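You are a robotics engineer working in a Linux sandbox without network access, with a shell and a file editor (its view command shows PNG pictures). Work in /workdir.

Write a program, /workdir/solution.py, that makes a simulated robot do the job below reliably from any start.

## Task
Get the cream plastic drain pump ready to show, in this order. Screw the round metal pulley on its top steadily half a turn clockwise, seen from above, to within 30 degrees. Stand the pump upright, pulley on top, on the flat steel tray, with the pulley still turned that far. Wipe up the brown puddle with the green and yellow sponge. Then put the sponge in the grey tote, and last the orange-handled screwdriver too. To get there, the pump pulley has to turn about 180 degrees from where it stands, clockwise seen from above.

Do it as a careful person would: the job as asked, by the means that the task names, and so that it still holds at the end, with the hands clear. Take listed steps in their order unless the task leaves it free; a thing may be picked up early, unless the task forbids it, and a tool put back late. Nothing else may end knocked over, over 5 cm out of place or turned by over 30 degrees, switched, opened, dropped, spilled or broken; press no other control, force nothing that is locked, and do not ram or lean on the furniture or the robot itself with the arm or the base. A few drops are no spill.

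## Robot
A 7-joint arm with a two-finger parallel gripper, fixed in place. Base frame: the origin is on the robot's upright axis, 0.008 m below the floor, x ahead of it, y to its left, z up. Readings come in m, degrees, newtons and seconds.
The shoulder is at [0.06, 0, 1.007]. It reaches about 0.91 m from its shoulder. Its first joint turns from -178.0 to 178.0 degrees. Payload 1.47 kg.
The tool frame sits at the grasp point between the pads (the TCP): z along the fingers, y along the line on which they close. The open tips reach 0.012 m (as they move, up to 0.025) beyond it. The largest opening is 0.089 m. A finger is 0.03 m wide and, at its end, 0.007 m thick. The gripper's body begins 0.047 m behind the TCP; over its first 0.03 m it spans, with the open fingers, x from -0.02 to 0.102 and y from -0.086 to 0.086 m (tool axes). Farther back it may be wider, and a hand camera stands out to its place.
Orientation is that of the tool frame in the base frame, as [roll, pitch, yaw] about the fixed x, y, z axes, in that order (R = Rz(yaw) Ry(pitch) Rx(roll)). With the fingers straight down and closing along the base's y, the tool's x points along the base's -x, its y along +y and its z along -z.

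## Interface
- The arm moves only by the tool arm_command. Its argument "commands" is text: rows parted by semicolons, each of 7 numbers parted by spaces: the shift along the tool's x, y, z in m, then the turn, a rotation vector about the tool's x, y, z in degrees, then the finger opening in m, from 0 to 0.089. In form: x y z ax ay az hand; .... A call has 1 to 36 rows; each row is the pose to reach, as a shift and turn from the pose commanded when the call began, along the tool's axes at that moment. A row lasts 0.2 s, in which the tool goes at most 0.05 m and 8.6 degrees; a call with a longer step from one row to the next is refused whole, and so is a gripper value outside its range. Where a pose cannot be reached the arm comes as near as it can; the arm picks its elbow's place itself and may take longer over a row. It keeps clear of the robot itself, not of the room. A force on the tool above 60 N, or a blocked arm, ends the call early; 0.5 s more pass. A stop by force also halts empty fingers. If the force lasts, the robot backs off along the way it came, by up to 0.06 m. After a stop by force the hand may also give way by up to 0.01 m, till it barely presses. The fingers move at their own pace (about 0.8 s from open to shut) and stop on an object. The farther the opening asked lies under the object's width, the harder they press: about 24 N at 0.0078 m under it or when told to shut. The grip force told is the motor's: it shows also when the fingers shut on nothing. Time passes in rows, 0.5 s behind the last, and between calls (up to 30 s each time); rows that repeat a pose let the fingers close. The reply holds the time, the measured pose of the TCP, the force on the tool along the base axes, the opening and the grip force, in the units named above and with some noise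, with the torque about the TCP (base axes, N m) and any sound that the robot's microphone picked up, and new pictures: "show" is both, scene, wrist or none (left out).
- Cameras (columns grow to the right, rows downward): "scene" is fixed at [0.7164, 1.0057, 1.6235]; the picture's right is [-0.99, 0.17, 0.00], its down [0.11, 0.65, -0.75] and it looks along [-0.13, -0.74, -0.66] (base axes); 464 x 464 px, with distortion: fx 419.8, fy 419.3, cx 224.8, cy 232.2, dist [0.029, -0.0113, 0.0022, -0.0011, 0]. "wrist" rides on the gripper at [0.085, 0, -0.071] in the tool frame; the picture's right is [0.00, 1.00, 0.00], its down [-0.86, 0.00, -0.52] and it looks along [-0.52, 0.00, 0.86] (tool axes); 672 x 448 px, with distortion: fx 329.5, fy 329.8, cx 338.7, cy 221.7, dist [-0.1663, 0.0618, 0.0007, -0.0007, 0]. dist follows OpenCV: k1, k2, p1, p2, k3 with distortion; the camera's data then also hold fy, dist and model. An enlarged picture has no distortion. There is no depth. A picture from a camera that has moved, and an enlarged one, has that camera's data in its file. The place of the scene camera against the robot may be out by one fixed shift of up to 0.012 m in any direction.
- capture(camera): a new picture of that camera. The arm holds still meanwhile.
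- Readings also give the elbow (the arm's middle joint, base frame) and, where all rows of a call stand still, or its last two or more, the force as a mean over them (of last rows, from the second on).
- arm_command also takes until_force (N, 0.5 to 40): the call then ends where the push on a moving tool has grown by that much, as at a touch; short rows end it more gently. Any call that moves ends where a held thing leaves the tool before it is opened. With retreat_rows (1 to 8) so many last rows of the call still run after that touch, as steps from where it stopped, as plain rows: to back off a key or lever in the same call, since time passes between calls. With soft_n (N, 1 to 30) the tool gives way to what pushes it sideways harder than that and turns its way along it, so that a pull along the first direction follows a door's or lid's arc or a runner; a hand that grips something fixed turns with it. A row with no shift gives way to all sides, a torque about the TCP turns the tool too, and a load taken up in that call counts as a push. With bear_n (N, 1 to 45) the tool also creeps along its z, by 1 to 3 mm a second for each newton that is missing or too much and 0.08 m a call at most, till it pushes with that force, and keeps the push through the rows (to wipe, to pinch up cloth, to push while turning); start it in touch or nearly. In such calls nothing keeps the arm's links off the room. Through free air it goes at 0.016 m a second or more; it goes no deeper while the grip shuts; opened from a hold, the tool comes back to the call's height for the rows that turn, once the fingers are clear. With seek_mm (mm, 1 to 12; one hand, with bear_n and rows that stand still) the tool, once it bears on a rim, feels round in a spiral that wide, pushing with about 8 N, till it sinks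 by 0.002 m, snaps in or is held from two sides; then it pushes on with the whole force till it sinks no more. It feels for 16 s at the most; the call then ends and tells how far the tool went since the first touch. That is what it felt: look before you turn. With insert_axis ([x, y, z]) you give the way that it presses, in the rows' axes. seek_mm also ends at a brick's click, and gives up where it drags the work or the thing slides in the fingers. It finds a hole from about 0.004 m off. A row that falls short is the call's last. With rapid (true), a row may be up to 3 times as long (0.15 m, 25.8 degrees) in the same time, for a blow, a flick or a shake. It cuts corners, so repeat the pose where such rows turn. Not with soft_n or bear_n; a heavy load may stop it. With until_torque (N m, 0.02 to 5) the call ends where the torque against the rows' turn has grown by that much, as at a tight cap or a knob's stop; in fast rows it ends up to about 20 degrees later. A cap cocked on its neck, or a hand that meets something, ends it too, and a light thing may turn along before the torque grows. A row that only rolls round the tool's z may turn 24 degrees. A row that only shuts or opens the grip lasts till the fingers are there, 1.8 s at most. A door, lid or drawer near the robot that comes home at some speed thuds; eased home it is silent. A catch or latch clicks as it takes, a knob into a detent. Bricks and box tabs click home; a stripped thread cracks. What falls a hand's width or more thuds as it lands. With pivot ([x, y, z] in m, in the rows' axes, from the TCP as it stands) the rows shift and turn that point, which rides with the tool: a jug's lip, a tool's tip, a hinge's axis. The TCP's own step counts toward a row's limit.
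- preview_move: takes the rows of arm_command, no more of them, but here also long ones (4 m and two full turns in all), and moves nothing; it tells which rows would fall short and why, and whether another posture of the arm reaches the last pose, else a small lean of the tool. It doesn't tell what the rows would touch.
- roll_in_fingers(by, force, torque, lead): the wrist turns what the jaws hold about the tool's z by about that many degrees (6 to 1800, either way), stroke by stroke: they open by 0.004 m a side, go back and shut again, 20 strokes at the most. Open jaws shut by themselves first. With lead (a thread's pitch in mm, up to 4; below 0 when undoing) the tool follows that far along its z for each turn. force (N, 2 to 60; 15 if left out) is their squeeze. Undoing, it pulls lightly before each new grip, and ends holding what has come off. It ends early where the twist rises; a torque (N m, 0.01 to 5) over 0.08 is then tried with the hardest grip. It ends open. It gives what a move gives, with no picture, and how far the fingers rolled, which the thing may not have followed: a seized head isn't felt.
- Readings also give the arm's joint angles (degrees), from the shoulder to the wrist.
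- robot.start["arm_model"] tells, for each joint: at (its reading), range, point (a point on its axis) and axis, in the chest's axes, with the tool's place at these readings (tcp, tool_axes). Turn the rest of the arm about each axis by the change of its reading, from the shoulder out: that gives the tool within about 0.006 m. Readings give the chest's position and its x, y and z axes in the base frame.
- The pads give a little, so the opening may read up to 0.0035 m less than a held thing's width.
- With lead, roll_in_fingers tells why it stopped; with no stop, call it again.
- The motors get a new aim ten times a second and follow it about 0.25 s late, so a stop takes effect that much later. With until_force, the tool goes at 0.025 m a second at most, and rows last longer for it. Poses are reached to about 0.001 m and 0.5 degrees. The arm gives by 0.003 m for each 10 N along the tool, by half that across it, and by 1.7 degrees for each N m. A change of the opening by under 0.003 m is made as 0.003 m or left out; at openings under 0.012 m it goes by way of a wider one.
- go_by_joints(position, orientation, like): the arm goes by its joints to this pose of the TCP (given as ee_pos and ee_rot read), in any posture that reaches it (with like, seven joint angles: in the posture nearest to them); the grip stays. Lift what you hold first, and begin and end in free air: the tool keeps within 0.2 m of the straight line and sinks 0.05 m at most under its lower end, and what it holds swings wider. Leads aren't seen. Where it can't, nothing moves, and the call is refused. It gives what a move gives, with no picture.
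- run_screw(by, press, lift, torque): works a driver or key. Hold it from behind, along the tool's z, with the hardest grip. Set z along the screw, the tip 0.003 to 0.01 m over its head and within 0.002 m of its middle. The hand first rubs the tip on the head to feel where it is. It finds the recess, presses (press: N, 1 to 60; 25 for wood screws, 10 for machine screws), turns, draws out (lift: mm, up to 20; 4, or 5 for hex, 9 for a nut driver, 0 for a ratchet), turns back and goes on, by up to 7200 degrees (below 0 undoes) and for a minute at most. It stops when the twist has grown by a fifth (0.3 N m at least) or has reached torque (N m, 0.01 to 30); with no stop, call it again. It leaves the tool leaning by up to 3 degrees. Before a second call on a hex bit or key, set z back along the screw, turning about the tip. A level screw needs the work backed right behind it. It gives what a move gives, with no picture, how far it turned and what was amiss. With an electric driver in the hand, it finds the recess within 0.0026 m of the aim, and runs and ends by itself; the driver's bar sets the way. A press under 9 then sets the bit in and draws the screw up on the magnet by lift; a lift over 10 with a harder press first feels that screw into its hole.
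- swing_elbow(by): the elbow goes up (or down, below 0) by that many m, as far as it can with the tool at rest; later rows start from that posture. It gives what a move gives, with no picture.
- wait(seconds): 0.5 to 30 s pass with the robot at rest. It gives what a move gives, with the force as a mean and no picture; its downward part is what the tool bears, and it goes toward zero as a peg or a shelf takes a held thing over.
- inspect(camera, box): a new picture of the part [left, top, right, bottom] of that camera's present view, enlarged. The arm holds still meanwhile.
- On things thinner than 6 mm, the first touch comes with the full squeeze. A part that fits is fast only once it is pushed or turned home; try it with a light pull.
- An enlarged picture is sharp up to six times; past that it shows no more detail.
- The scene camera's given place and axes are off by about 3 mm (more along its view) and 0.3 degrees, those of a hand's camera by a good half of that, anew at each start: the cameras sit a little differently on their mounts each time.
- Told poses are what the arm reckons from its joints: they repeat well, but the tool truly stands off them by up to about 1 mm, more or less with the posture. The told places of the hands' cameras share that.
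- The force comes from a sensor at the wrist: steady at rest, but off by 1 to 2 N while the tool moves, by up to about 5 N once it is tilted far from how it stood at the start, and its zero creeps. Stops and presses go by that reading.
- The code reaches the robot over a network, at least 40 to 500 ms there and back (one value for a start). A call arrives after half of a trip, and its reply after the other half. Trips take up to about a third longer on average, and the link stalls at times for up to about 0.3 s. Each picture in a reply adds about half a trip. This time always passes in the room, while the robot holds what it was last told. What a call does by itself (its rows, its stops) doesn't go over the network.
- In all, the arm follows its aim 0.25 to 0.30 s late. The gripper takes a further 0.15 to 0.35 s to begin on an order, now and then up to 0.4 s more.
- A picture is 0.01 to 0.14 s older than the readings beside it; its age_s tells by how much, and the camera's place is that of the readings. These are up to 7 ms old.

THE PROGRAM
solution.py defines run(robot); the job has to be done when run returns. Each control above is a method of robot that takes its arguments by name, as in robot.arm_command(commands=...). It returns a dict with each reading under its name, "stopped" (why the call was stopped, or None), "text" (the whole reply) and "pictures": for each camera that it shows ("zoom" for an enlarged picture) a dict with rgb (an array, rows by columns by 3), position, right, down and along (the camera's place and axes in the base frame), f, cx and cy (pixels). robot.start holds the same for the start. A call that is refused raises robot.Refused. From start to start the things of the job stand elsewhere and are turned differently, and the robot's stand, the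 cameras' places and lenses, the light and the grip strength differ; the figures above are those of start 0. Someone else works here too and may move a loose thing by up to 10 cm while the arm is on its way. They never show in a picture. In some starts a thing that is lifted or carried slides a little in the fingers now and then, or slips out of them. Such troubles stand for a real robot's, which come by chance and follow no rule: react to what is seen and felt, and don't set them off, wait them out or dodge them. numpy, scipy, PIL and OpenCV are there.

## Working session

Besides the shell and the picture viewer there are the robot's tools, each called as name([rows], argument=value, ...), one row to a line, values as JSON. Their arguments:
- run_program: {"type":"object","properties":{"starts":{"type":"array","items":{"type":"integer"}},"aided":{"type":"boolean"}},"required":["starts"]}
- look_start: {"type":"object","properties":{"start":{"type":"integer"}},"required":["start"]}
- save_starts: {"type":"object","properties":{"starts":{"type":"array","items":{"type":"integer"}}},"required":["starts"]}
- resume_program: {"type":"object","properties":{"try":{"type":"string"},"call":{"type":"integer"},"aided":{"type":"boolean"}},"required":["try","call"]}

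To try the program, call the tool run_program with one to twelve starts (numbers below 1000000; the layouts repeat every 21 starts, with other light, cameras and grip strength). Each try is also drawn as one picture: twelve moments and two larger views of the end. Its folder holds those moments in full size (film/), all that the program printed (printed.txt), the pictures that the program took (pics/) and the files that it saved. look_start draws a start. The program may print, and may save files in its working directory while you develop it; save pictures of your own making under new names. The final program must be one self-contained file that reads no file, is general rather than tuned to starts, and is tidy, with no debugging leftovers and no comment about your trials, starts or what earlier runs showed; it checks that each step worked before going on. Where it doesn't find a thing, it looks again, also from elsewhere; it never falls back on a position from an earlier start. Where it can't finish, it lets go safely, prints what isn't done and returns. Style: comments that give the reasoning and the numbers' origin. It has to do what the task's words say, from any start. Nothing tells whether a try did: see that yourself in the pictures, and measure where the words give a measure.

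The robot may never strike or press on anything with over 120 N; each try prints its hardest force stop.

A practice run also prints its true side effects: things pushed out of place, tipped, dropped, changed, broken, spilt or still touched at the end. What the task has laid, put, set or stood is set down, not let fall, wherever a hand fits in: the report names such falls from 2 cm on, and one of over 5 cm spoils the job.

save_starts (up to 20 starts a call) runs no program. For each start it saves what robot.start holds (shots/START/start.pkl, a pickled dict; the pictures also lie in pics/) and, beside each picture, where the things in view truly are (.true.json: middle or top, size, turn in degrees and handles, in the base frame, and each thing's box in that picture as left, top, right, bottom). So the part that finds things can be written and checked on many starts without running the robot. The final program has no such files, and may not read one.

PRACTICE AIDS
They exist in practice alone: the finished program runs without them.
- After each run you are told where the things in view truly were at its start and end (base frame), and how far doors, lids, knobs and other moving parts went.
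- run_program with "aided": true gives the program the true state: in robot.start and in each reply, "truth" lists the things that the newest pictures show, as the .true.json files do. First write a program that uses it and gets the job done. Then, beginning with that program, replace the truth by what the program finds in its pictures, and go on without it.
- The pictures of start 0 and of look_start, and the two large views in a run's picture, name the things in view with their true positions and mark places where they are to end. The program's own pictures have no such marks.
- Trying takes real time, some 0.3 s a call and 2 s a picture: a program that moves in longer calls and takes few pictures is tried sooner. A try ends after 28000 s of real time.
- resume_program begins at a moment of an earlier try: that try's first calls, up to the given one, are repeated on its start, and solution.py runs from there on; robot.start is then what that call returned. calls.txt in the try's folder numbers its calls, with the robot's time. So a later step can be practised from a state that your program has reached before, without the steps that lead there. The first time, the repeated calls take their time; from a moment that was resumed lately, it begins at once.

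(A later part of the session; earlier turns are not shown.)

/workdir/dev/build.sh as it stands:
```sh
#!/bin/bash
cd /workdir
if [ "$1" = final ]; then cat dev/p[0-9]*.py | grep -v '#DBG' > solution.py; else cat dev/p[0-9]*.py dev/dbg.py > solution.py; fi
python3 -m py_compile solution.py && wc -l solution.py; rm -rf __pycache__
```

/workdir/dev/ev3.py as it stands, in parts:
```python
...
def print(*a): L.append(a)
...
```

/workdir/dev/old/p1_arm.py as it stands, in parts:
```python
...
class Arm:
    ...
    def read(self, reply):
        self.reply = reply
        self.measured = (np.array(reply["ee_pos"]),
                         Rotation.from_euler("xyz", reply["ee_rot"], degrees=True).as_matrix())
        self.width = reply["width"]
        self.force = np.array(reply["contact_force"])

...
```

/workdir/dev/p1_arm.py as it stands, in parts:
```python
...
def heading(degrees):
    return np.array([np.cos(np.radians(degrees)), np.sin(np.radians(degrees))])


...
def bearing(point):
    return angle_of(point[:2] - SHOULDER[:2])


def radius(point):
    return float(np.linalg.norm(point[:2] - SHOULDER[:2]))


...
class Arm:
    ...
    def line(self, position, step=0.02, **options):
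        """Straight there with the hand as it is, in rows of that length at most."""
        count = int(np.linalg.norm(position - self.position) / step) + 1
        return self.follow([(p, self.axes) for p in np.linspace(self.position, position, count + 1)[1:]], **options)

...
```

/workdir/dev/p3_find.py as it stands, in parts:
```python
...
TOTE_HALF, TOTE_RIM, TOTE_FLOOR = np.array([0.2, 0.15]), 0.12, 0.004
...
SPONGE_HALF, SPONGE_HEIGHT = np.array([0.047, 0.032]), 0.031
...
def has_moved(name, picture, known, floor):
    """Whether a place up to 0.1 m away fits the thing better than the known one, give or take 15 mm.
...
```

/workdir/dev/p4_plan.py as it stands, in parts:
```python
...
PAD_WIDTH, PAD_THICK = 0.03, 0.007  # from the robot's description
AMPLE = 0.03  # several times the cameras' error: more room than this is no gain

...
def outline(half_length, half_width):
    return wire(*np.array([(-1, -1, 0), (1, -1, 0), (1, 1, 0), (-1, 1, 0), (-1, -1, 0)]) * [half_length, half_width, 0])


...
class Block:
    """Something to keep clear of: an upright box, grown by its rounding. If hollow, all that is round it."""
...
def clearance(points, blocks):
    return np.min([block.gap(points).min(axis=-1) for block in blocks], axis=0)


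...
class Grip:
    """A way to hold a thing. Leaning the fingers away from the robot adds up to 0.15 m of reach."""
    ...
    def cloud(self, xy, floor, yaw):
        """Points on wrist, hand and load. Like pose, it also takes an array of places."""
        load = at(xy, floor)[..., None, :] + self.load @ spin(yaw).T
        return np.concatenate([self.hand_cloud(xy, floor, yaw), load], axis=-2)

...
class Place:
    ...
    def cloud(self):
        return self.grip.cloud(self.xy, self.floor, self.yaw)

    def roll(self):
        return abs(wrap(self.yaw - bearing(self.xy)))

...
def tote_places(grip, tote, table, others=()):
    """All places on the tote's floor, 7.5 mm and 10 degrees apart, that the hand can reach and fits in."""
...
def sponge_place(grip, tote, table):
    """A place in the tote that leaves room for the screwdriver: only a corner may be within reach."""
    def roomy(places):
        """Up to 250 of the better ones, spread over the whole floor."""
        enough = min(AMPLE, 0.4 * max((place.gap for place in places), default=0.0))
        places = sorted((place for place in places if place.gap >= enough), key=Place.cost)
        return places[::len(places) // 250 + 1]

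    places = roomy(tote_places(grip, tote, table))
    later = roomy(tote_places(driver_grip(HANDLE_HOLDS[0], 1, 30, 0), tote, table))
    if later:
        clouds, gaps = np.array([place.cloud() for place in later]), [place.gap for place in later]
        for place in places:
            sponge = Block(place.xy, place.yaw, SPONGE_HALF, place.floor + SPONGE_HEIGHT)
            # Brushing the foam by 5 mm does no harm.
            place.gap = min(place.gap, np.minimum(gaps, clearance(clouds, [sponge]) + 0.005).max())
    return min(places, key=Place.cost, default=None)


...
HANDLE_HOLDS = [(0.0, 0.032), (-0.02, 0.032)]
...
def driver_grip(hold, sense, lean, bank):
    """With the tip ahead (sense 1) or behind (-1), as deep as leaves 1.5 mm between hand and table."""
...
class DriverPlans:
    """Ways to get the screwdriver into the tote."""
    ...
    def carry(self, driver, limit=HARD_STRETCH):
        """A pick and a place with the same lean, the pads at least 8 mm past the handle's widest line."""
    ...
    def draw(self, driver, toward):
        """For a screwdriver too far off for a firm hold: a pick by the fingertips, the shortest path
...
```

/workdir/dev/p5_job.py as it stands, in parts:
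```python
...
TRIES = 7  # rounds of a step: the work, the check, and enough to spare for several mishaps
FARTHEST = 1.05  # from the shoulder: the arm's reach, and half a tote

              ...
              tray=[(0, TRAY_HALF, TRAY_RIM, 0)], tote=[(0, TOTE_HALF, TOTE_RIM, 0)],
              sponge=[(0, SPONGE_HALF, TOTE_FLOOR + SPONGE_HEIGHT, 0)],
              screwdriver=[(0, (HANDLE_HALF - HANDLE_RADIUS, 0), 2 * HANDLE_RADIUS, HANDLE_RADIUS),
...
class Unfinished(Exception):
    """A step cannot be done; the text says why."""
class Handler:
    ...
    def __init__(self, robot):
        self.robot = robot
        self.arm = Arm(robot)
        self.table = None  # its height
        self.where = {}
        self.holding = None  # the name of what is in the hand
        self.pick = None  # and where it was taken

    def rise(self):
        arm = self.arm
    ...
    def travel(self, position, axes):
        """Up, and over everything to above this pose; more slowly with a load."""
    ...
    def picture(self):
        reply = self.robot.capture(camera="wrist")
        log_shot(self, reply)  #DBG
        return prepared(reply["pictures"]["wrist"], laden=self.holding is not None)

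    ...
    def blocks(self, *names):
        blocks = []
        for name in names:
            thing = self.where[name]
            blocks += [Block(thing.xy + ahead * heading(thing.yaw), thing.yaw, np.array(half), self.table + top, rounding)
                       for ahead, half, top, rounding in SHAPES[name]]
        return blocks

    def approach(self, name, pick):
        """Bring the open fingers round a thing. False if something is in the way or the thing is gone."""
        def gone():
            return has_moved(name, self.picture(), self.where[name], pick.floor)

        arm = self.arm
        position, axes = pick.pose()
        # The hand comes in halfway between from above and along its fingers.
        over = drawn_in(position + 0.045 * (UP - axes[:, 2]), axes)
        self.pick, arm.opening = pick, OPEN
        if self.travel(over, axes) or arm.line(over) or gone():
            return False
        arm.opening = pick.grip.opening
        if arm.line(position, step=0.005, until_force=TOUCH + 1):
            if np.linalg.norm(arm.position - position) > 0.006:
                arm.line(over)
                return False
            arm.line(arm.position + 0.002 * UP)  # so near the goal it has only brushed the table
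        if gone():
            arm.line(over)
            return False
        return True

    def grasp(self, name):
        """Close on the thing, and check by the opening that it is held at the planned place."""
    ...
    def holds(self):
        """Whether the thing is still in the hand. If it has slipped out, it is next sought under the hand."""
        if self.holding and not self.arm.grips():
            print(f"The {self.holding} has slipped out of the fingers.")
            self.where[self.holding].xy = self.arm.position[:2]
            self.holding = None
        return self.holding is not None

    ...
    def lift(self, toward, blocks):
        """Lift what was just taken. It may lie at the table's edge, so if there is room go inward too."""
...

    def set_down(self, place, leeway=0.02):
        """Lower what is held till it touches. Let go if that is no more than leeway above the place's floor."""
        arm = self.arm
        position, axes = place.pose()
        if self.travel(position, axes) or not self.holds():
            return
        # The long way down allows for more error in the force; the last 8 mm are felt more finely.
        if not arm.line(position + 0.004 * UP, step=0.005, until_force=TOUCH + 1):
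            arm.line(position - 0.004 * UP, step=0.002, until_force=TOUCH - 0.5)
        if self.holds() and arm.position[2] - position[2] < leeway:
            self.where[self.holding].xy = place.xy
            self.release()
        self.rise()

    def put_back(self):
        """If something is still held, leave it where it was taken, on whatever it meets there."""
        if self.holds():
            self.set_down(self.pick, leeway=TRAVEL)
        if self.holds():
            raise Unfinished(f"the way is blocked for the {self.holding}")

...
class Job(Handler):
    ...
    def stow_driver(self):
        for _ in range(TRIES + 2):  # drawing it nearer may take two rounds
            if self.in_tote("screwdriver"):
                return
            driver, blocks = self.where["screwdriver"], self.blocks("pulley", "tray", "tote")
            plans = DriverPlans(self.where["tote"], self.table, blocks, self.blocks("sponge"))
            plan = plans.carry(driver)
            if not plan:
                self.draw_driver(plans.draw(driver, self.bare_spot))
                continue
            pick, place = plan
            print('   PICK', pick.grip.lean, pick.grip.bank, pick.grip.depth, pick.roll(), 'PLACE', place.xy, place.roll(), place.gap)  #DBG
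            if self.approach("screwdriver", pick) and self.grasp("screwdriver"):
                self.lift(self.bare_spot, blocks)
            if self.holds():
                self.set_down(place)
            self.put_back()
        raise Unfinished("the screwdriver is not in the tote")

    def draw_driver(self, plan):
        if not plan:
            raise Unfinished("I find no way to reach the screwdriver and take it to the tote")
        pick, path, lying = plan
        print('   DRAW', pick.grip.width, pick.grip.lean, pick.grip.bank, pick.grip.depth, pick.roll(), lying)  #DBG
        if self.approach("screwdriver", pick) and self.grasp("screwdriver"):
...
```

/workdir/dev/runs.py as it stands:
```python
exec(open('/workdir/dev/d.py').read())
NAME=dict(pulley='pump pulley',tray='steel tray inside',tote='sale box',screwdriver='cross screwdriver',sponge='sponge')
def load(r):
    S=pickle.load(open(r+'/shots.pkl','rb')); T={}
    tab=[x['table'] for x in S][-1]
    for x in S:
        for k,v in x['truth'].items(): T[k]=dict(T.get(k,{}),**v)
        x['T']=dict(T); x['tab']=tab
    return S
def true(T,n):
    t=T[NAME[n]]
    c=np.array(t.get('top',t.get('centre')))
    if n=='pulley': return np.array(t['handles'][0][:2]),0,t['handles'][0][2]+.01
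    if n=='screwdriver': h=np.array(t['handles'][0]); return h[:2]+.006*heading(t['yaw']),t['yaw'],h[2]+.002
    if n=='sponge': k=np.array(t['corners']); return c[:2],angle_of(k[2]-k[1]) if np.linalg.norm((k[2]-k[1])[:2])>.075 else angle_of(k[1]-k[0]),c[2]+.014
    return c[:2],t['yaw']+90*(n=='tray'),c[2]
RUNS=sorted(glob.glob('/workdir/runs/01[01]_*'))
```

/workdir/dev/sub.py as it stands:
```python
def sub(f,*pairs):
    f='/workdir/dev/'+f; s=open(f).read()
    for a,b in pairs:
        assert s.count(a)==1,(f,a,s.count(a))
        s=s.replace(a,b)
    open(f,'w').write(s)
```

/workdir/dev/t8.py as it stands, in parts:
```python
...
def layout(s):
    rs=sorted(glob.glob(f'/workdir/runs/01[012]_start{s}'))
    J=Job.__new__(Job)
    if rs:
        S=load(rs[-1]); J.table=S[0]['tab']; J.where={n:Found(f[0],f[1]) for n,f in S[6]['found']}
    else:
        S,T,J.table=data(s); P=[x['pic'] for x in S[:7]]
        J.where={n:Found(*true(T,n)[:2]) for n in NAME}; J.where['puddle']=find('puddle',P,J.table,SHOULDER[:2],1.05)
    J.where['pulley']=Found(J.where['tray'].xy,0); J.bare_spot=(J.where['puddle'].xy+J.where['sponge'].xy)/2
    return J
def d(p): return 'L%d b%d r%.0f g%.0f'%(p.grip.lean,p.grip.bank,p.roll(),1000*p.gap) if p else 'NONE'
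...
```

```bash
cd /workdir && sed -i "s/^    return J$/    J.where['sponge'].half=SPONGE_HALF; return J/" dev/t8.py && python3 dev/t8.py
```

```text
0 sp L30 b0 r25 g40 wipe 7 -> L30 b0 r11 g31 | sd L10 b0 r30 g211 -> L10 b0 r18 g38 12s
1 sp L30 b0 r62 g38 wipe 7 -> L30 b0 r27 g28 | sd L5 b0 r25 g266 -> L5 b0 r29 g40 11s
2 sp L30 b0 r63 g39 wipe 7 -> L30 b0 r24 g29 | sd L25 b0 r64 g105 -> L25 b0 r18 g28 9s
3 sp L30 b0 r35 g32 wipe 7 -> L30 b0 r6 g35 | sd L15 b0 r4 g168 -> L15 b0 r13 g41 12s
4 sp L30 b0 r39 g18 wipe 7 -> L30 b0 r26 g26 | sd L35 b0 r3 g195 -> L35 b0 r2 g22 4s
5 sp L30 b0 r65 g24 wipe 7 -> L30 b0 r36 g27 | sd L25 b0 r27 g152 -> L25 b0 r12 g34 11s
6 sp L30 b0 r68 g11 wipe 7 -> L30 b0 r26 g8 | DRAW L5 b20 r78 g211 w7 d9 0mm -30deg | sd L35 b-10 r67 g152 -> L35 b0 r8 g10 4s
7 sp L30 b0 r23 g32 wipe 7 -> L30 b0 r25 g27 | sd L30 b10 r66 g301 -> L30 b0 r2 g26 7s
8 sp L30 b0 r80 g26 wipe 7 -> L30 b0 r6 g34 | sd L0 b0 r68 g243 -> L0 b0 r3 g50 16s
9 sp L30 b0 r26 g52 wipe 7 -> L30 b0 r35 g29 | sd L30 b0 r27 g221 -> L30 b0 r2 g29 9s
10 sp L30 b0 r75 g12 wipe 7 -> L30 b0 r6 g31 | sd L0 b-10 r95 g224 -> L0 b0 r14 g38 7s
11 sp L30 b0 r22 g23 wipe 7 -> L30 b0 r16 g11 | sd L35 b0 r25 g253 -> L35 b0 r8 g10 3s
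12 sp L30 b0 r49 g55 wipe 7 -> L30 b0 r13 g37 | sd L0 b0 r114 g279 -> L0 b0 r3 g46 15s
13 sp L30 b0 r80 g35 wipe 7 -> L30 b0 r35 g29 | sd L35 b-5 r34 g158 -> L35 b0 r11 g30 5s
14 sp L30 b0 r107 g76 wipe 7 -> L30 b0 r27 g-2 | sd L35 b0 r55 g337 -> L35 b0 r18 g6 3s
15 sp L30 b0 r80 g65 wipe 7 -> L30 b0 r6 g22 | sd L25 b0 r14 g140 -> L25 b0 r18 g18 6s
16 sp L30 b0 r26 g27 wipe 7 -> L30 b0 r34 g10 | sd L35 b0 r2 g101 -> L35 b0 r19 g6 3s
17 sp L30 b0 r82 g23 wipe 7 -> L30 b0 r46 g34 | DRAW L50 b5 r56 g269 w7 d13 49mm 0deg | sd L40 b5 r50 g187 -> L40 b0 r54 g30 9s
18 sp L30 b0 r68 g33 wipe 7 -> L30 b0 r5 g22 | DRAW L0 b40 r89 g179 w7 d4 41mm -60deg | sd L35 b-5 r28 g177 -> L35 b0 r1 g18 3s
19 sp L30 b0 r86 g80 wipe 7 -> L30 b0 r55 g28 | DRAW L35 b5 r11 g210 w25 d13 65mm 0deg | sd L35 b0 r7 g182 -> L35 b0 r11 g33 5s
20 sp L30 b0 r86 g78 wipe 7 -> L30 b0 r15 g24 | sd L35 b0 r13 g252 -> L35 b0 r11 g22 5s
```

```bash
cd /workdir && cat > dev/t9.py <<'EOF'
__name__='x'
exec(open('/workdir/dev/t8.py').read())
for s in (6,11,14,16,18,15):
  for out in (0,.03):
    J=layout(s); t=J.where['tote']; t.xy=t.xy+out*heading(bearing(t.xy))
    print(s,out,'r=%.3f'%radius(t.xy),'rel yaw %.0f'%((t.yaw-bearing(t.xy))%180))
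    for drop in (0,.015):
        def mg(g):
            g=replace(g,height=g.height+drop)
            return round(1000*max([p.gap for p in tote_places(g,t,J.table)],default=0))
        L=range(25,56,5)
        print('    ',drop,'sp',[mg(Grip(l,.011,.045,.02,.082,0,outline(*SPONGE_HALF))) for l in L],'sd+',[mg(driver_grip(HANDLE_HOLDS[0],1,l,0)) for l in L],'sd-',[mg(driver_grip(HANDLE_HOLDS[0],-1,l,0)) for l in L])
EOF
python3 dev/t9.py; python3 - <<'EOF'
__name__='x'
exec(open('/workdir/dev/t8.py').read())
L=[layout(s) for s in range(21)]
for n in ('tote','screwdriver','sponge','puddle'): print(n,np.sort([radius(J.where[n].xy) for J in L]))
EOF
```

```text
6 0 r=0.874 rel yaw 27
     0 sp [31, 34, 31, 25, 15, 3, 0] sd+ [28, 32, 27, 14, 0, 0, 0] sd- [15, 27, 27, 21, 13, 0, 0]
     0.015 sp [31, 38, 37, 35, 26, 14, 0] sd+ [32, 33, 35, 26, 12, 0, 0] sd- [18, 27, 33, 30, 22, 11, 0]
6 0.03 r=0.904 rel yaw 27
     0 sp [8, 12, 14, 8, 2, 0, 0] sd+ [9, 10, 10, 8, 0, 0, 0] sd- [0, 5, 7, 8, 0, 0, 0]
     0.015 sp [11, 18, 17, 22, 14, 6, 0] sd+ [13, 13, 19, 17, 8, 0, 0] sd- [0, 6, 12, 17, 8, 4, 0]
11 0 r=0.882 rel yaw 27
     0 sp [25, 27, 30, 23, 13, 3, 0] sd+ [24, 26, 25, 14, 0, 0, 0] sd- [10, 20, 25, 20, 11, 0, 0]
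     0.015 sp [31, 31, 36, 33, 25, 13, 0] sd+ [28, 33, 34, 25, 12, 0, 0] sd- [11, 20, 30, 29, 21, 11, 0]
11 0.03 r=0.912 rel yaw 27
     0 sp [6, 6, 10, 7, 0, 0, 0] sd+ [0, 5, 9, 5, 0, 0, 0] sd- [0, 0, 6, 5, 0, 0, 0]
     0.015 sp [9, 11, 16, 16, 11, 3, 0] sd+ [7, 11, 13, 14, 7, 0, 0] sd- [0, 0, 7, 12, 7, 0, 0]
14 0 r=0.890 rel yaw 25
     0 sp [17, 19, 24, 18, 12, 3, 0] sd+ [16, 24, 20, 13, 0, 0, 0] sd- [6, 16, 17, 13, 7, 0, 0]
     0.015 sp [23, 28, 29, 27, 20, 11, 0] sd+ [20, 26, 26, 26, 13, 0, 0] sd- [6, 16, 24, 26, 16, 7, 0]
14 0.03 r=0.920 rel yaw 25
     0 sp [0, 0, 4, 3, 0, 0, 0] sd+ [0, 3, 4, 0, 0, 0, 0] sd- [0, 0, 0, 0, 0, 0, 0]
     0.015 sp [2, 5, 9, 8, 7, 0, 0] sd+ [0, 6, 6, 7, 0, 0, 0] sd- [0, 0, 0, 7, 0, 0, 0]
16 0 r=0.854 rel yaw 118
     0 sp [28, 31, 30, 23, 16, 4, 0] sd+ [25, 25, 23, 18, 10, 0, 0] sd- [10, 24, 28, 18, 10, 0, 0]
     0.015 sp [33, 34, 40, 37, 25, 14, 4] sd+ [30, 30, 31, 31, 24, 10, 0] sd- [13, 25, 31, 32, 24, 10, 0]
16 0.03 r=0.884 rel yaw 118
     0 sp [6, 8, 14, 11, 3, 0, 0] sd+ [5, 5, 9, 6, 0, 0, 0] sd- [0, 2, 7, 6, 0, 0, 0]
     0.015 sp [13, 14, 19, 20, 14, 4, 0] sd+ [9, 15, 16, 14, 7, 0, 0] sd- [0, 2, 10, 14, 10, 0, 0]
18 0 r=0.859 rel yaw 21
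     0 sp [36, 44, 41, 31, 20, 8, 0] sd+ [40, 41, 30, 17, 3, 0, 0] sd- [27, 32, 35, 27, 17, 3, 0]
     0.015 sp [41, 47, 48, 41, 28, 17, 7] sd+ [43, 45, 44, 27, 13, 0, 0] sd- [27, 40, 46, 38, 28, 16, 0]
18 0.03 r=0.889 rel yaw 21
     0 sp [14, 22, 25, 19, 8, 3, 0] sd+ [14, 22, 20, 13, 2, 0, 0] sd- [4, 10, 16, 13, 5, 0, 0]
     0.015 sp [19, 26, 27, 31, 21, 11, 0] sd+ [19, 22, 30, 26, 13, 0, 0] sd- [4, 12, 23, 25, 16, 7, 0]
15 0 r=0.836 rel yaw 19
     0 sp [57, 55, 45, 36, 26, 11, 0] sd+ [52, 47, 31, 21, 7, 0, 0] sd- [43, 51, 39, 30, 20, 9, 0]
     0.015 sp [60, 58, 55, 45, 32, 24, 13] sd+ [53, 52, 45, 30, 17, 5, 0] sd- [43, 51, 52, 39, 30, 22, 7]
15 0.03 r=0.866 rel yaw 19
     0 sp [34, 37, 37, 26, 20, 7, 0] sd+ [33, 40, 31, 17, 3, 0, 0] sd- [20, 29, 32, 24, 14, 3, 0]
     0.015 sp [39, 42, 45, 39, 28, 17, 7] sd+ [36, 41, 44, 30, 13, 0, 0] sd- [20, 31, 36, 35, 27, 15, 0]
tote [0.733 0.734 0.741 0.761 0.771 0.774 0.776 0.789 0.791 0.794 0.802 0.812 0.82  0.829 0.832 0.836 0.854 0.859 0.874 0.882 0.89 ]
screwdriver [0.664 0.706 0.709 0.717 0.717 0.729 0.73  0.731 0.743 0.744 0.747 0.757 0.764 0.792 0.793 0.834 0.841 0.843 0.857 0.868 0.887]
sponge [0.55  0.571 0.573 0.573 0.576 0.582 0.604 0.609 0.61  0.613 0.62  0.624 0.642 0.642 0.649 0.65  0.653 0.663 0.673 0.677 0.701]
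puddle [0.7   0.702 0.706 0.711 0.716 0.722 0.724 0.735 0.743 0.745 0.746 0.747 0.757 0.759 0.761 0.766 0.766 0.772 0.773 0.775 0.801]
```

```bash
cd /workdir && python3 - <<'EOF'
exec(open('dev/sub.py').read())
sub('p5_job.py',
('''    def approach(self, name, pick):
        """Bring the open fingers round a thing. False if something is in the way or the thing is gone."""
        def gone():
            return has_moved(name, self.picture(), self.where[name], pick.floor)

''','''    def is_gone(self, name):
        """A glance on the way in. It is overruled where a proper look has since found the thing unmoved."""
        known = self.where[name]
        overruled = self.missed_at is not None and np.linalg.norm(known.xy - self.missed_at) < 0.01
        if overruled or not has_moved(name, self.picture(), known, self.pick.floor):
            return False
        self.missed_at = known.xy
        return True

    def approach(self, name, pick):
        """Bring the open fingers round a thing. False if something is in the way or the thing is gone."""
'''),
('or arm.line(over) or gone():','or arm.line(over) or self.is_gone(name):'),
('''        if gone():
''','''        # From down here the screwdriver is seen too flat; the width of the grip tells of that.
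        if name != "screwdriver" and self.is_gone(name):
'''),
('''        self.pick = None  # and where it was taken
''','''        self.pick = None  # and where it was taken
        self.missed_at = None  # the last place from which a thing seemed gone
'''),
('''            plans = DriverPlans(self.where["tote"], self.table, blocks, self.blocks("sponge"))
            plan = plans.carry(driver)
            if not plan:
                self.draw_driver(plans.draw(driver, self.bare_spot))
                continue
            pick, place = plan
            print('   PICK', pick.grip.lean, pick.grip.bank, pick.grip.depth, pick.roll(), 'PLACE', place.xy, place.roll(), place.gap)  #DBG
            if self.approach("screwdriver", pick) and self.grasp("screwdriver"):
                self.lift(self.bare_spot, blocks)
            if self.holds():
                self.set_down(place)
            self.put_back()
        raise Unfinished("the screwdriver is not in the tote")

    def draw_driver(self, plan):
        if not plan:
            raise Unfinished("I find no way to reach the screwdriver and take it to the tote")
        pick, path, lying = plan
''','''            # Beside the sponge, or failing that on it.
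            for spared, leeway in ((self.blocks("sponge"), LEEWAY), ([], LEEWAY / 2 + SPONGE_HEIGHT)):
                plans = DriverPlans(self.where["tote"], self.table, blocks, spared)
                if plan := plans.carry(driver):
                    self.carry_driver(*plan, blocks, leeway)
                    break
                if plan := plans.draw(driver, self.bare_spot):
                    self.draw_driver(*plan)
                    break
            else:
                raise Unfinished("I find no way to reach the screwdriver and take it to the tote")
        raise Unfinished("the screwdriver is not in the tote")

    def carry_driver(self, pick, place, blocks, leeway):
        print('   PICK', pick.grip.lean, pick.grip.bank, pick.grip.depth, pick.roll(), 'PLACE', place.xy, place.roll(), place.gap)  #DBG
        if self.approach("screwdriver", pick) and self.grasp("screwdriver"):
            self.lift(self.bare_spot, blocks)
            self.set_down(place, leeway)
            self.put_back()

    def draw_driver(self, pick, path, lying):
'''),
('def set_down(self, place, leeway=0.02):','def set_down(self, place, leeway=LEEWAY):'),
('''        if self.travel(position, axes) or not self.holds():
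            return
        # The long''','''        if not self.holds() or self.travel(position, axes) or not self.holds():
            return
        # The long'''),
('''FARTHEST = 1.05''','''LEEWAY = 0.02  # a thing let go any higher would be dropped, not set down
FARTHEST = 1.05'''),
('''              sponge=[(0, SPONGE_HALF, TOTE_FLOOR + SPONGE_HEIGHT, 0)],''','''              sponge=[(0, SPONGE_HALF, TOTE_FLOOR + SPONGE_HEIGHT, -FOAM_GIVE)],'''))
sub('p4_plan.py',
('''place.floor + SPONGE_HEIGHT)
            # Brushing the foam by 5 mm does no harm.
            place.gap = min(place.gap, np.minimum(gaps, clearance(clouds, [sponge]) + 0.005).max())''','''place.floor + SPONGE_HEIGHT, -FOAM_GIVE)
            place.gap = min(place.gap, np.minimum(gaps, clearance(clouds, [sponge])).max())'''),
('''AMPLE = 0.03 ''','''FOAM_GIVE = 0.005  # brushing the sponge by this much does no harm
AMPLE = 0.03 '''))
EOF
dev/build.sh; python3 --version; cat > dev/t10.py <<'EOF'
__name__='x'
exec(open('/workdir/dev/t8.py').read())
for s in (6,11,14,16):
    for k in range(4):
        J=layout(s); rs=np.random.RandomState(k); t=J.where['tote']; t.xy=t.xy+.006*k*heading(bearing(t.xy))
        print(s,k,plan(J),flush=True)
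EOF
python3 dev/t10.py
```

```text
1441 solution.py
Python 3.13.15
6 0 sp L30 b0 r68 g11 wipe 7 -> L30 b0 r26 g8 | DRAW L5 b20 r78 g211 w7 d9 0mm -30deg | sd L30 b-10 r67 g168 -> L30 b0 r8 g11 4s
6 1 sp L30 b0 r68 g11 wipe 7 -> L30 b0 r6 g9 | DRAW L5 b20 r78 g211 w7 d9 0mm -30deg | sd L35 b-10 r67 g152 -> L35 b0 r18 g11 3s
6 2 sp L30 b0 r68 g11 wipe 7 -> L30 b0 r16 g-0 | DRAW L5 b20 r78 g211 w7 d9 0mm -30deg | sd L35 b-10 r67 g152 -> L35 b0 r8 g10 3s
6 3 sp L30 b0 r68 g11 wipe 7 -> L30 b0 r27 g-8 | DRAW L5 b20 r78 g211 w7 d9 69mm 0deg | sd L35 b10 r81 g301 -> L35 b0 r18 g6 3s
11 0 sp L30 b0 r22 g23 wipe 7 -> L30 b0 r16 g11 | sd L30 b0 r25 g253 -> L30 b0 r9 g11 3s
11 1 sp L30 b0 r22 g23 wipe 7 -> L30 b0 r26 g-2 | sd L35 b0 r25 g253 -> L35 b0 r8 g6 3s
11 2 sp L30 b0 r22 g23 wipe 7 -> L30 b0 r0 g-11 DRAW NONE r=0.664
11 3 sp L30 b0 r22 g23 wipe 7 -> L30 b0 r17 g-6 DRAW NONE r=0.664
14 0 sp L30 b0 r107 g76 wipe 7 -> L30 b0 r17 g-4 | sd L35 b0 r55 g337 -> L35 b0 r18 g6 3s
14 1 sp L30 b0 r107 g76 wipe 7 -> L30 b0 r0 g-11 DRAW NONE r=0.744
14 2 sp L30 b0 r107 g76 wipe 7 -> L30 b0 r0 g-11 DRAW NONE r=0.744
14 3 sp L30 b0 r107 g76 wipe 7 -> L30 b0 r10 g-11 DRAW NONE r=0.744
16 0 sp L30 b0 r26 g27 wipe 7 -> L30 b0 r34 g9 | sd L40 b0 r2 g88 -> L40 b0 r29 g10 4s
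16 1 sp L30 b0 r26 g27 wipe 7 -> L30 b0 r15 g-3 | sd L35 b0 r2 g101 -> L35 b0 r10 g7 4s
16 2 sp L30 b0 r26 g27 wipe 7 -> L30 b0 r3 g-11 DRAW NONE r=0.747
16 3 sp L30 b0 r26 g27 wipe 7 -> L30 b0 r4 g-11 DRAW NONE r=0.747
```

```bash
cd /workdir && cat > dev/t11.py <<'EOF'
__name__='x'
exec(open('/workdir/dev/t8.py').read())
def joint(J,t,off,so,do,sense):
    g=Grip(30,.011,.045,.02,so,0,outline(*SPONGE_HALF)+[off,0,0])
    P=tote_places(g,t,J.table); D=sum([tote_places(replace(driver_grip(HANDLE_HOLDS[0],sense,l,0),opening=do),t,J.table) for l in (30,35)],[])
    if not P or not D: return -99
    C=np.array([p.cloud() for p in D]); G=np.array([p.gap for p in D])
    C=C[:,(C[...,2].min(0)<J.table+.07)]
    return round(1000*max(min(p.gap,np.minimum(G,clearance(C,[Block(p.xy+off*heading(p.yaw),p.yaw,SPONGE_HALF,p.floor+SPONGE_HEIGHT,-.005)])).max()) for p in P))
for s in (6,11,14,16):
  for out in (0,.01,.02):
    J=layout(s); t=J.where['tote']; t.xy=t.xy+out*heading(bearing(t.xy))
    print(s,out,[[joint(J,t,*a,sn) for sn in (1,-1)] for a in ((0,.082,.058),(0,.074,.042),(.015,.074,.042),(.03,.074,.042))],flush=True)
EOF
python3 dev/t11.py
```

```text
6 0 [[12, 12], [16, 16], [16, 16], [18, 16]]
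6 0.01 [[10, 10], [12, 12], [12, 12], [12, 12]]
6 0.02 [[5, 4], [6, 6], [6, 6], [6, 6]]
11 0 [[11, 11], [12, 12], [12, 12], [12, 12]]
11 0.01 [[6, 6], [6, 6], [8, 8], [8, 8]]
11 0.02 [[-4, -4], [1, 1], [4, 3], [5, 3]]
14 0 [[5, 5], [8, 8], [11, 8], [11, 8]]
14 0.01 [[2, 0], [5, 3], [5, 3], [5, 3]]
14 0.02 [[-11, -11], [-11, -11], [-7, -11], [-7, -11]]
16 0 [[12, 14], [12, 16], [12, 16], [14, 16]]
16 0.01 [[7, 8], [8, 8], [9, 9], [9, 10]]
16 0.02 [[-1, 0], [5, 6], [5, 6], [5, 6]]
```

run_program(starts=[1,6,11,14,16,19], aided=true)

```text
start 1: the program ran to its end; ended at 347 s after 165 calls; force stops 0; side effects: none; picture: runs/013_start1/film.png
truly, at the start (base frame, m): pump pulley middle [0.853, 0.153, 0.879], turned to 0.0 degrees (shut 0.0, open 360.0); drain pump middle [0.864, 0.168, 0.809], turned 94.0 degrees; steel tray inside top [0.664, 0.046, 0.756], turned 1.0 degrees; sponge middle [0.552, 0.294, 0.771]; sale box top [0.77, -0.322, 0.758], turned -20.0 degrees; cross screwdriver middle [0.561, 0.593, 0.77], turned 73.0 degrees
truly, at the end (base frame, m): pump pulley middle [0.666, 0.046, 0.881], turned to -171.1 degrees (shut 0.0, open 360.0); drain pump middle [0.679, 0.06, 0.811], turned 86.0 degrees; sponge middle [0.807, -0.368, 0.775]; sale box top [0.77, -0.322, 0.758], turned -20.0 degrees; cross screwdriver middle [0.738, -0.287, 0.774], turned 26.0 degrees; steel tray middle [0.665, 0.046, 0.76], turned 1.0 degrees
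truly, parts that move: pump pulley turns from 0 (shut) to 360 (open) degrees: 0 at the start, -171.3 to 0.1 on the way, -171.1 at the end; seventy-five cent push bar slides from 0 (shut) to 58 (open) mm: -0 at the start, -0 to -0 on the way, -0 at the end; fifty cent push bar slides from 0 (shut) to 58 (open) mm: -0 at the start, -0 to -0 on the way, -0 at the end; caster stem turns from 0 (shut) to 360 (open) degrees: 0 at the start, 0 to 0 on the way, 0 at the end; caster stem turns from 0 (shut) to 360 (open) degrees: -0 at the start, -0 to -0 on the way, -0 at the end; caster wheel turns from 0 (shut) to 360 (open) degrees: -0 at the start, -0 to -0 on the way, -0 at the end; caster wheel turns from 0 (shut) to 360 (open) degrees: -0 at the start, -0 to -0 on the way, -0 at the end; caster wheel turns from 0 (shut) to 360 (open) degrees: 0 at the start, 0 to 0 on the way, 0 at the end

start 6: the program ran to its end; ended at 321 s after 165 calls; force stops 0; side effects: none; picture: runs/013_start6/film.png
truly, at the start (base frame, m): pump pulley middle [0.862, 0.144, 0.876], turned to 0.0 degrees (shut 0.0, open 360.0); drain pump middle [0.873, 0.16, 0.807], turned 94.0 degrees; steel tray inside top [0.603, 0.021, 0.754], turned 7.0 degrees; sponge middle [0.601, 0.261, 0.768]; sale box top [0.843, -0.386, 0.756], turned -179.0 degrees; cross screwdriver middle [0.659, 0.533, 0.767], turned -32.0 degrees
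truly, at the end (base frame, m): pump pulley middle [0.602, 0.019, 0.878], turned to -172.3 degrees (shut 0.0, open 360.0); drain pump middle [0.615, 0.033, 0.809], turned 86.0 degrees; sponge middle [0.768, -0.419, 0.772]; sale box top [0.843, -0.386, 0.756], turned -179.0 degrees; cross screwdriver middle [0.788, -0.357, 0.771], turned -28.0 degrees; steel tray middle [0.603, 0.021, 0.757], turned 7.0 degrees
truly, parts that move: pump pulley turns from 0 (shut) to 360 (open) degrees: 0 at the start, -172.5 to 0.1 on the way, -172.3 at the end; seventy-five cent push bar slides from 0 (shut) to 58 (open) mm: -0 at the start, -0 to -0 on the way, -0 at the end; fifty cent push bar slides from 0 (shut) to 58 (open) mm: -0 at the start, -0 to -0 on the way, -0 at the end; caster stem turns from 0 (shut) to 360 (open) degrees: 0 at the start, 0 to 0 on the way, 0 at the end; caster stem turns from 0 (shut) to 360 (open) degrees: -0 at the start, -0 to -0 on the way, -0 at the end; caster wheel turns from 0 (shut) to 360 (open) degrees: -0 at the start, -0 to -0 on the way, -0 at the end; caster stem turns from 0 (shut) to 360 (open) degrees: 0 at the start, 0 to 0 on the way, 0 at the end

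start 11: the program ran to its end; ended at 309 s after 165 calls; force stops 0; side effects: none; picture: runs/013_start11/film.png
truly, at the start (base frame, m): pump pulley middle [0.678, -0.538, 0.881], turned to 0.0 degrees (shut 0.0, open 360.0); drain pump middle [0.696, -0.535, 0.811], turned 48.0 degrees; steel tray inside top [0.449, -0.461, 0.758], turned 138.0 degrees; sponge middle [0.702, -0.167, 0.773]; sale box top [0.376, -0.826, 0.76], turned 138.0 degrees; cross screwdriver middle [0.764, -0.093, 0.772], turned -28.0 degrees
truly, at the end (base frame, m): pump pulley middle [0.45, -0.459, 0.883], turned to -172.8 degrees (shut 0.0, open 360.0); drain pump middle [0.469, -0.458, 0.813], turned 42.0 degrees; sponge middle [0.305, -0.792, 0.777]; sale box top [0.376, -0.826, 0.76], turned 138.0 degrees; cross screwdriver middle [0.411, -0.824, 0.776], turned -59.0 degrees; steel tray middle [0.449, -0.461, 0.762], turned 138.0 degrees
truly, parts that move: pump pulley turns from 0 (shut) to 360 (open) degrees: 0 at the start, -173.3 to 0.6 on the way, -172.8 at the end; fifty cent push bar slides from 0 (shut) to 58 (open) mm: -0 at the start, -0 to -0 on the way, -0 at the end; seventy-five cent push bar slides from 0 (shut) to 58 (open) mm: -0 at the start, -0 to -0 on the way, -0 at the end; caster stem turns from 0 (shut) to 360 (open) degrees: -0 at the start, -0 to -0 on the way, -0 at the end; caster stem turns from 0 (shut) to 360 (open) degrees: -0 at the start, -0 to -0 on the way, -0 at the end; caster wheel turns from 0 (shut) to 360 (open) degrees: -0 at the start, -0 to -0 on the way, -0 at the end; caster wheel turns from 0 (shut) to 360 (open) degrees: 0 at the start, 0 to 0 on the way, 0 at the end; caster stem turns from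 0 (shut) to 360 (open) degrees: 0 at the start, 0 to 0 on the way, 0 at the end

start 14: the program ran to its end; ended at 373 s after 174 calls; force stops 0; side effects: none; picture: runs/013_start14/film.png
truly, at the start (base frame, m): pump pulley middle [0.557, 0.682, 0.886], turned to 0.0 degrees (shut 0.0, open 360.0); drain pump middle [0.553, 0.7, 0.817], turned 142.0 degrees; steel tray inside top [0.494, 0.448, 0.764], turned -128.0 degrees; sponge middle [0.295, 0.568, 0.778]; sale box top [0.862, 0.398, 0.766], turned -128.0 degrees; cross screwdriver middle [0.091, 0.777, 0.777], turned 41.0 degrees
truly, at the end (base frame, m): pump pulley middle [0.495, 0.448, 0.888], turned to -170.1 degrees (shut 0.0, open 360.0); drain pump middle [0.494, 0.467, 0.819], turned 133.0 degrees; sponge middle [0.826, 0.323, 0.782]; sale box top [0.862, 0.398, 0.766], turned -128.0 degrees; cross screwdriver middle [0.854, 0.418, 0.779], turned 29.0 degrees; steel tray middle [0.494, 0.449, 0.767], turned -128.0 degrees
truly, parts that move: pump pulley turns from 0 (shut) to 360 (open) degrees: 0 at the start, -170.5 to 0.2 on the way, -170.1 at the end; fifty cent push bar slides from 0 (shut) to 58 (open) mm: -0 at the start, -0 to -0 on the way, -0 at the end; seventy-five cent push bar slides from 0 (shut) to 58 (open) mm: -0 at the start, -0 to -0 on the way, -0 at the end; caster stem turns from 0 (shut) to 360 (open) degrees: -0 at the start, -0 to -0 on the way, -0 at the end; caster stem turns from 0 (shut) to 360 (open) degrees: -0 at the start, -0 to -0 on the way, -0 at the end; caster wheel turns from 0 (shut) to 360 (open) degrees: -0 at the start, -0 to -0 on the way, -0 at the end; caster wheel turns from 0 (shut) to 360 (open) degrees: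 0 at the start, 0 to 0 on the way, 0 at the end; caster stem turns from 0 (shut) to 360 (open) degrees: 0 at the start, 0 to 0 on the way, 0 at the end

start 16: the program ran to its end; ended at 333 s after 163 calls; force stops 0; side effects: none; picture: runs/013_start16/film.png
truly, at the start (base frame, m): pump pulley middle [0.839, 0.225, 0.877], turned to 0.0 degrees (shut 0.0, open 360.0); drain pump middle [0.849, 0.24, 0.808], turned 97.0 degrees; steel tray inside top [0.658, 0.154, 0.755], turned 8.0 degrees; sponge middle [0.532, 0.338, 0.769]; sale box top [0.877, -0.249, 0.757], turned -78.0 degrees; cross screwdriver middle [0.542, 0.502, 0.768], turned -131.0 degrees
truly, at the end (base frame, m): pump pulley middle [0.661, 0.153, 0.879], turned to -172.1 degrees (shut 0.0, open 360.0); drain pump middle [0.674, 0.167, 0.81], turned 89.0 degrees; sponge middle [0.872, -0.173, 0.773]; cross screwdriver middle [0.821, -0.21, 0.772], turned 122.0 degrees; steel tray middle [0.659, 0.154, 0.758], turned 8.0 degrees; shaft sleeve bag middle [0.874, 0.337, 0.764], turned 97.0 degrees
truly, parts that move: pump pulley turns from 0 (shut) to 360 (open) degrees: 0 at the start, -172.2 to 0 on the way, -172.1 at the end; seventy-five cent push bar slides from 0 (shut) to 58 (open) mm: -0 at the start, -0 to -0 on the way, -0 at the end; fifty cent push bar slides from 0 (shut) to 58 (open) mm: -0 at the start, -0 to -0 on the way, -0 at the end; caster stem turns from 0 (shut) to 360 (open) degrees: -0 at the start, -0 to -0 on the way, -0 at the end; caster stem turns from 0 (shut) to 360 (open) degrees: 0 at the start, 0 to 0 on the way, 0 at the end; caster wheel turns from 0 (shut) to 360 (open) degrees: 0 at the start, 0 to 0 on the way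, 0 at the end; caster wheel turns from 0 (shut) to 360 (open) degrees: 0 at the start, 0 to 0 on the way, 0 at the end; caster stem turns from 0 (shut) to 360 (open) degrees: 0 at the start, 0 to 0 on the way, 0 at the end

start 19: the program ran to its end; ended at 395 s after 183 calls; force stops 0; side effects: none; picture: runs/013_start19/film.png
truly, at the start (base frame, m): pump pulley middle [0.813, 0.301, 0.894], turned to 0.0 degrees (shut 0.0, open 360.0); drain pump middle [0.823, 0.317, 0.824], turned 97.0 degrees; steel tray inside top [0.627, 0.182, 0.771], turned 171.0 degrees; sponge middle [0.51, 0.505, 0.786]; cross screwdriver middle [0.506, 0.704, 0.785], turned -135.0 degrees
truly, at the end (base frame, m): pump pulley middle [0.629, 0.182, 0.896], turned to -171.5 degrees (shut 0.0, open 360.0); drain pump middle [0.642, 0.197, 0.826], turned 89.0 degrees; sponge middle [0.77, -0.223, 0.79]; sale box top [0.831, -0.185, 0.774], turned 179.0 degrees; cross screwdriver middle [0.849, -0.165, 0.789], turned 146.0 degrees; steel tray middle [0.627, 0.182, 0.775], turned 171.0 degrees
truly, parts that move: pump pulley turns from 0 (shut) to 360 (open) degrees: 0 at the start, -171.7 to 0.3 on the way, -171.5 at the end; fifty cent push bar slides from 0 (shut) to 58 (open) mm: -0 at the start, -0 to -0 on the way, -0 at the end; seventy-five cent push bar slides from 0 (shut) to 58 (open) mm: -0 at the start, -0 to -0 on the way, -0 at the end; caster stem turns from 0 (shut) to 360 (open) degrees: -0 at the start, -0 to -0 on the way, -0 at the end; caster stem turns from 0 (shut) to 360 (open) degrees: 0 at the start, 0 to 0 on the way, 0 at the end; caster stem turns from 0 (shut) to 360 (open) degrees: -0 at the start, -0 to -0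 on the way, -0 at the end; caster wheel turns from 0 (shut) to 360 (open) degrees: -0 at the start, -0 to -0 on the way, -0 at the end; caster wheel turns from 0 (shut) to 360 (open) degrees: -0 at the start, -0 to -0 on the way, -0 at the end
```

```bash
cd /workdir && cat > dev/an.py <<'EOF'
import sys,glob,re
for r in sorted(glob.glob('/workdir/runs/'+sys.argv[1])):
    o=[]
    for l in open(r+'/log.txt'):
        w=l.split()
        if not w: continue
        if w[0].startswith('t='):
            t=re.search(r'\[(?:-?\d+, ){6}-?\d+\](.*)',l)[1].strip()
            if t: o.append('t' if 'changed by as' in t else 'U' if t=='UNFOLD' else '<%s %s>'%(w[0],t[-45:]))
        elif w[0]=='FEEL': o.append('feel%.1f'%(1000*float(w[2])))
        elif w[0]=='MISSED': o.append('MISS%s:%s'%(w[1],w[2]))
        elif w[0]=='MOVED?':
            v=[float(x) for x in re.search(r'\[(.*)\]',l)[1].split()]
            if v[0]**2+v[1]**2>100: o.append('MOVED:%s%s'%(w[1],v))
        elif w[0]=='LEFT': o.append('left'+w[1])
        elif w[0]=='bolts': o.append('b%s/%.2f'%(w[1],float(w[2])))
        elif w[0] in('PICK','CARRY'): o.append(w[0][0]+w[1]+('g%.0f'%(1000*float(w[-1])) if 'PLACE' in l else ''))
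        elif w[0]=='PLACE': o.append('g%.0f'%(1000*float(w[-1])))
        elif w[0]=='DRAW': o.append('DRAW')
        elif w[0] in('The','Stopped:','UNFOLD','FORCED'): o.append(l.strip()[:60])
    print(r.split('/')[-1],' '.join(o))
EOF
python3 dev/an.py '013_*'; python3 dev/t6.py '013_*'; sed -n '1,400p' runs/013_start11/calls.txt | cut -c1-60 | sed -n '50,62p'
```

```text
013_start1 U t feel-1.6 b-7/0.99 C25 t MISS#21:tray t feel-1.1 b-1/0.98 U P30 t left0 g27 t P5g41 t
013_start11 U t feel-5.7 b-7/0.97 C30 t MISS#21:tray t feel-1.2 b1/0.96 P30 t left0 g1 t P35g9 t
013_start14 U t feel-4.0 b-8/0.98 C35 t MISS#21:tray t feel-0.8 b0/0.97 P30 t left0 g-6 t P35g19 <t=290.0 blocked (arm near the robot's body); the comm> P35g19 t
013_start16 U t feel-3.3 b-8/0.97 C30 t t feel-1.0 b1/0.95 P30 t left0 g1 t P40g11 t
013_start19 U t feel-0.1 b-7/0.97 C30 t t feel-1.1 b0/0.85 P30 t left0 g26 t DRAW P40g27 t
013_start6 U t feel0.3 b-8/0.95 C30 t t feel-0.7 b0/0.98 P30 t left0 g8 t P10g5 t
013_start11 t=291.7 lean 36 w=sd left 0.070 right 0.070 back 0.079 over 0.068 tilt 7  much as was asked; th
013_start16 t=309.2 lean 41 w=sd left 0.057 right 0.074 back 0.119 over 0.074 tilt -34  
013_start19 t=370.3 lean 41 w=sd left 0.050 right 0.068 back 0.070 over 0.053 tilt -11  
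50 109.8 s capture
51 112.3 s arm_command
52 112.4 s capture
53 114.0 s arm_command
54 114.1 s capture
55 116.5 s arm_command
56 116.7 s capture
57 118.0 s arm_command
58 118.9 s arm_command
59 119.0 s capture
60 123.3 s arm_command
61 123.4 s capture
62 124.6 s wait
```

```bash
cd /workdir && grep -B9 -A9 "t=290.0" runs/013_start14/log.txt | sed -E 's/ F .* w / /; s/ +/ /g' | cut -c1-190; grep -E "PICK|PLACE" runs/013_start{6,11,14,16}/log.txt | cut -c1-170
```

```text
Done: put the sponge in the tote.
 t=261.2 [0.7528 0.2798 1.2095] err [ 1.2 0.7 -2.5] 0.1 0.0887 0.0 [40, 33, -32, 55, 23, 55, -9] 
 t=262.7 [0.7007 0.3838 1.21 ] err [ 1.2 0.2 -2. ] 0.2 0.0887 0.1 [49, 33, -32, 55, 23, 55, -9] 
 FOUND #39 tote ([0.8596, 0.3981], 52, 0.5, '') true [0.862, 0.398, 0.766] -128.0
 t=268.7 [0.1004 0.6887 0.9805] err [ 0.9 1. -1.5] 0.3 0.0887 0.0 [97, 22, -11, 101, 9, 22, -6] 
 t=271.0 [0.0088 0.6877 0.9805] err [ 1.8 0.9 -1.5] 0.2 0.0887 0.0 [103, 22, -10, 101, 8, 22, -6] 
 FOUND #41 screwdriver ([0.0524, 0.7438], 40, 0.68, '') true [[0.048, 0.74, 0.777]] 41.0
 PICK 35 0 0.014500000000000004 50.556864514098095 PLACE [0.8180425 0.38305953] 0.3384226323070152 0.018614287748442045
 t=288.9 [0.029 0.724 0.9613] err [ 1.8 1.3 -0.7] 0.1 0.0887 0.1 [111, 41, -17, 71, -24, 53, 72] 
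 t=290.0 [0.0288 0.723 0.9404] err [ 1.6 0.3 -0. ] 0.3 0.0887 0.0 [111, 42, -17, 73, -25, 51, 73] stopped in row 3: the arm was blocked (arm near the robot's body); the comm
 t=292.0 [0.0279 0.7241 0.9644] err [0.7 1.4 2.4] 0.1 0.0887 0.0 [111, 40, -16, 71, -24, 54, 72] 
 t=298.2 [0.7521 0.2812 1.2158] err [0.6 2.1 3.8] 0.1 0.0887 0.1 [30, 31, -14, 53, 10, 55, -4] 
 t=299.7 [0.7 0.3854 1.2159] err [0.5 1.8 3.9] 0.3 0.0887 0.0 [37, 31, -11, 53, 7, 55, -3] 
 FOUND #43 tote ([0.8597, 0.3983], 52, 0.5, '') true [0.862, 0.398, 0.766] -128.0
 t=306.5 [0.1008 0.6885 0.9844] err [1.6 0.7 2.4] 0.2 0.0887 0.1 [81, 21, 6, 101, -5, 23, 3] 
 t=308.1 [0.007 0.6877 0.9841] err [0.3 0.9 2.1] 0.1 0.0887 0.0 [86, 22, 9, 101, -7, 23, 5] 
 FOUND #45 screwdriver ([0.0533, 0.7432], 40, 0.67, '') true [[0.048, 0.74, 0.777]] 41.0
 PICK 35 0 0.014500000000000004 50.07101548056107 PLACE [0.81809972 0.3832277 ] 0.3398631764027584 0.018653027748842137
 t=326.8 [0.0289 0.7224 0.9644] err [0.6 0.5 2.4] 0.4 0.0887 0.1 [110, 40, -16, 72, -25, 53, 71] 
runs/013_start6/log.txt:   PICK 30 0 67.82941822427563
runs/013_start6/log.txt:   PLACE [ 0.76886845 -0.41758383] 25.707754285010537 0.007561977758765558
runs/013_start6/log.txt:   PICK 10 15 0.00833544914002344 80.83672208560517 PLACE [ 0.74508164 -0.33293209] 0.29824511806526743 0.005000128621284711
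runs/013_start11/log.txt:   PICK 30 0 21.545477282341835
runs/013_start11/log.txt:   PLACE [ 0.30579258 -0.79257273] 16.19488816533837 0.001296406485650498
runs/013_start11/log.txt:   PICK 35 0 0.014500000000000004 22.756006584091892 PLACE [ 0.38641238 -0.78137497] 8.373209453296482 0.009393748407474494
runs/013_start14/log.txt:   PICK 30 0 107.19580949064527
runs/013_start14/log.txt:   PLACE [0.81892203 0.33439604] 17.30984888359876 -0.005791492843679043
runs/013_start14/log.txt:   PICK 35 0 0.014500000000000004 50.556864514098095 PLACE [0.8180425  0.38305953] 0.3384226323070152 0.018614287748442045
runs/013_start14/log.txt:   PICK 35 0 0.014500000000000004 50.07101548056107 PLACE [0.81809972 0.3832277 ] 0.3398631764027584 0.018653027748842137
runs/013_start16/log.txt:   PICK 30 0 27.38662304253208
runs/013_start16/log.txt:   PLACE [ 0.87119695 -0.17329114] 4.832344926626035 0.001479405145255931
runs/013_start16/log.txt:   PICK 40 0 0.014500000000000004 4.513249910303557 PLACE [ 0.84808327 -0.25450168] 38.98331444724738 0.011030195955818483
```

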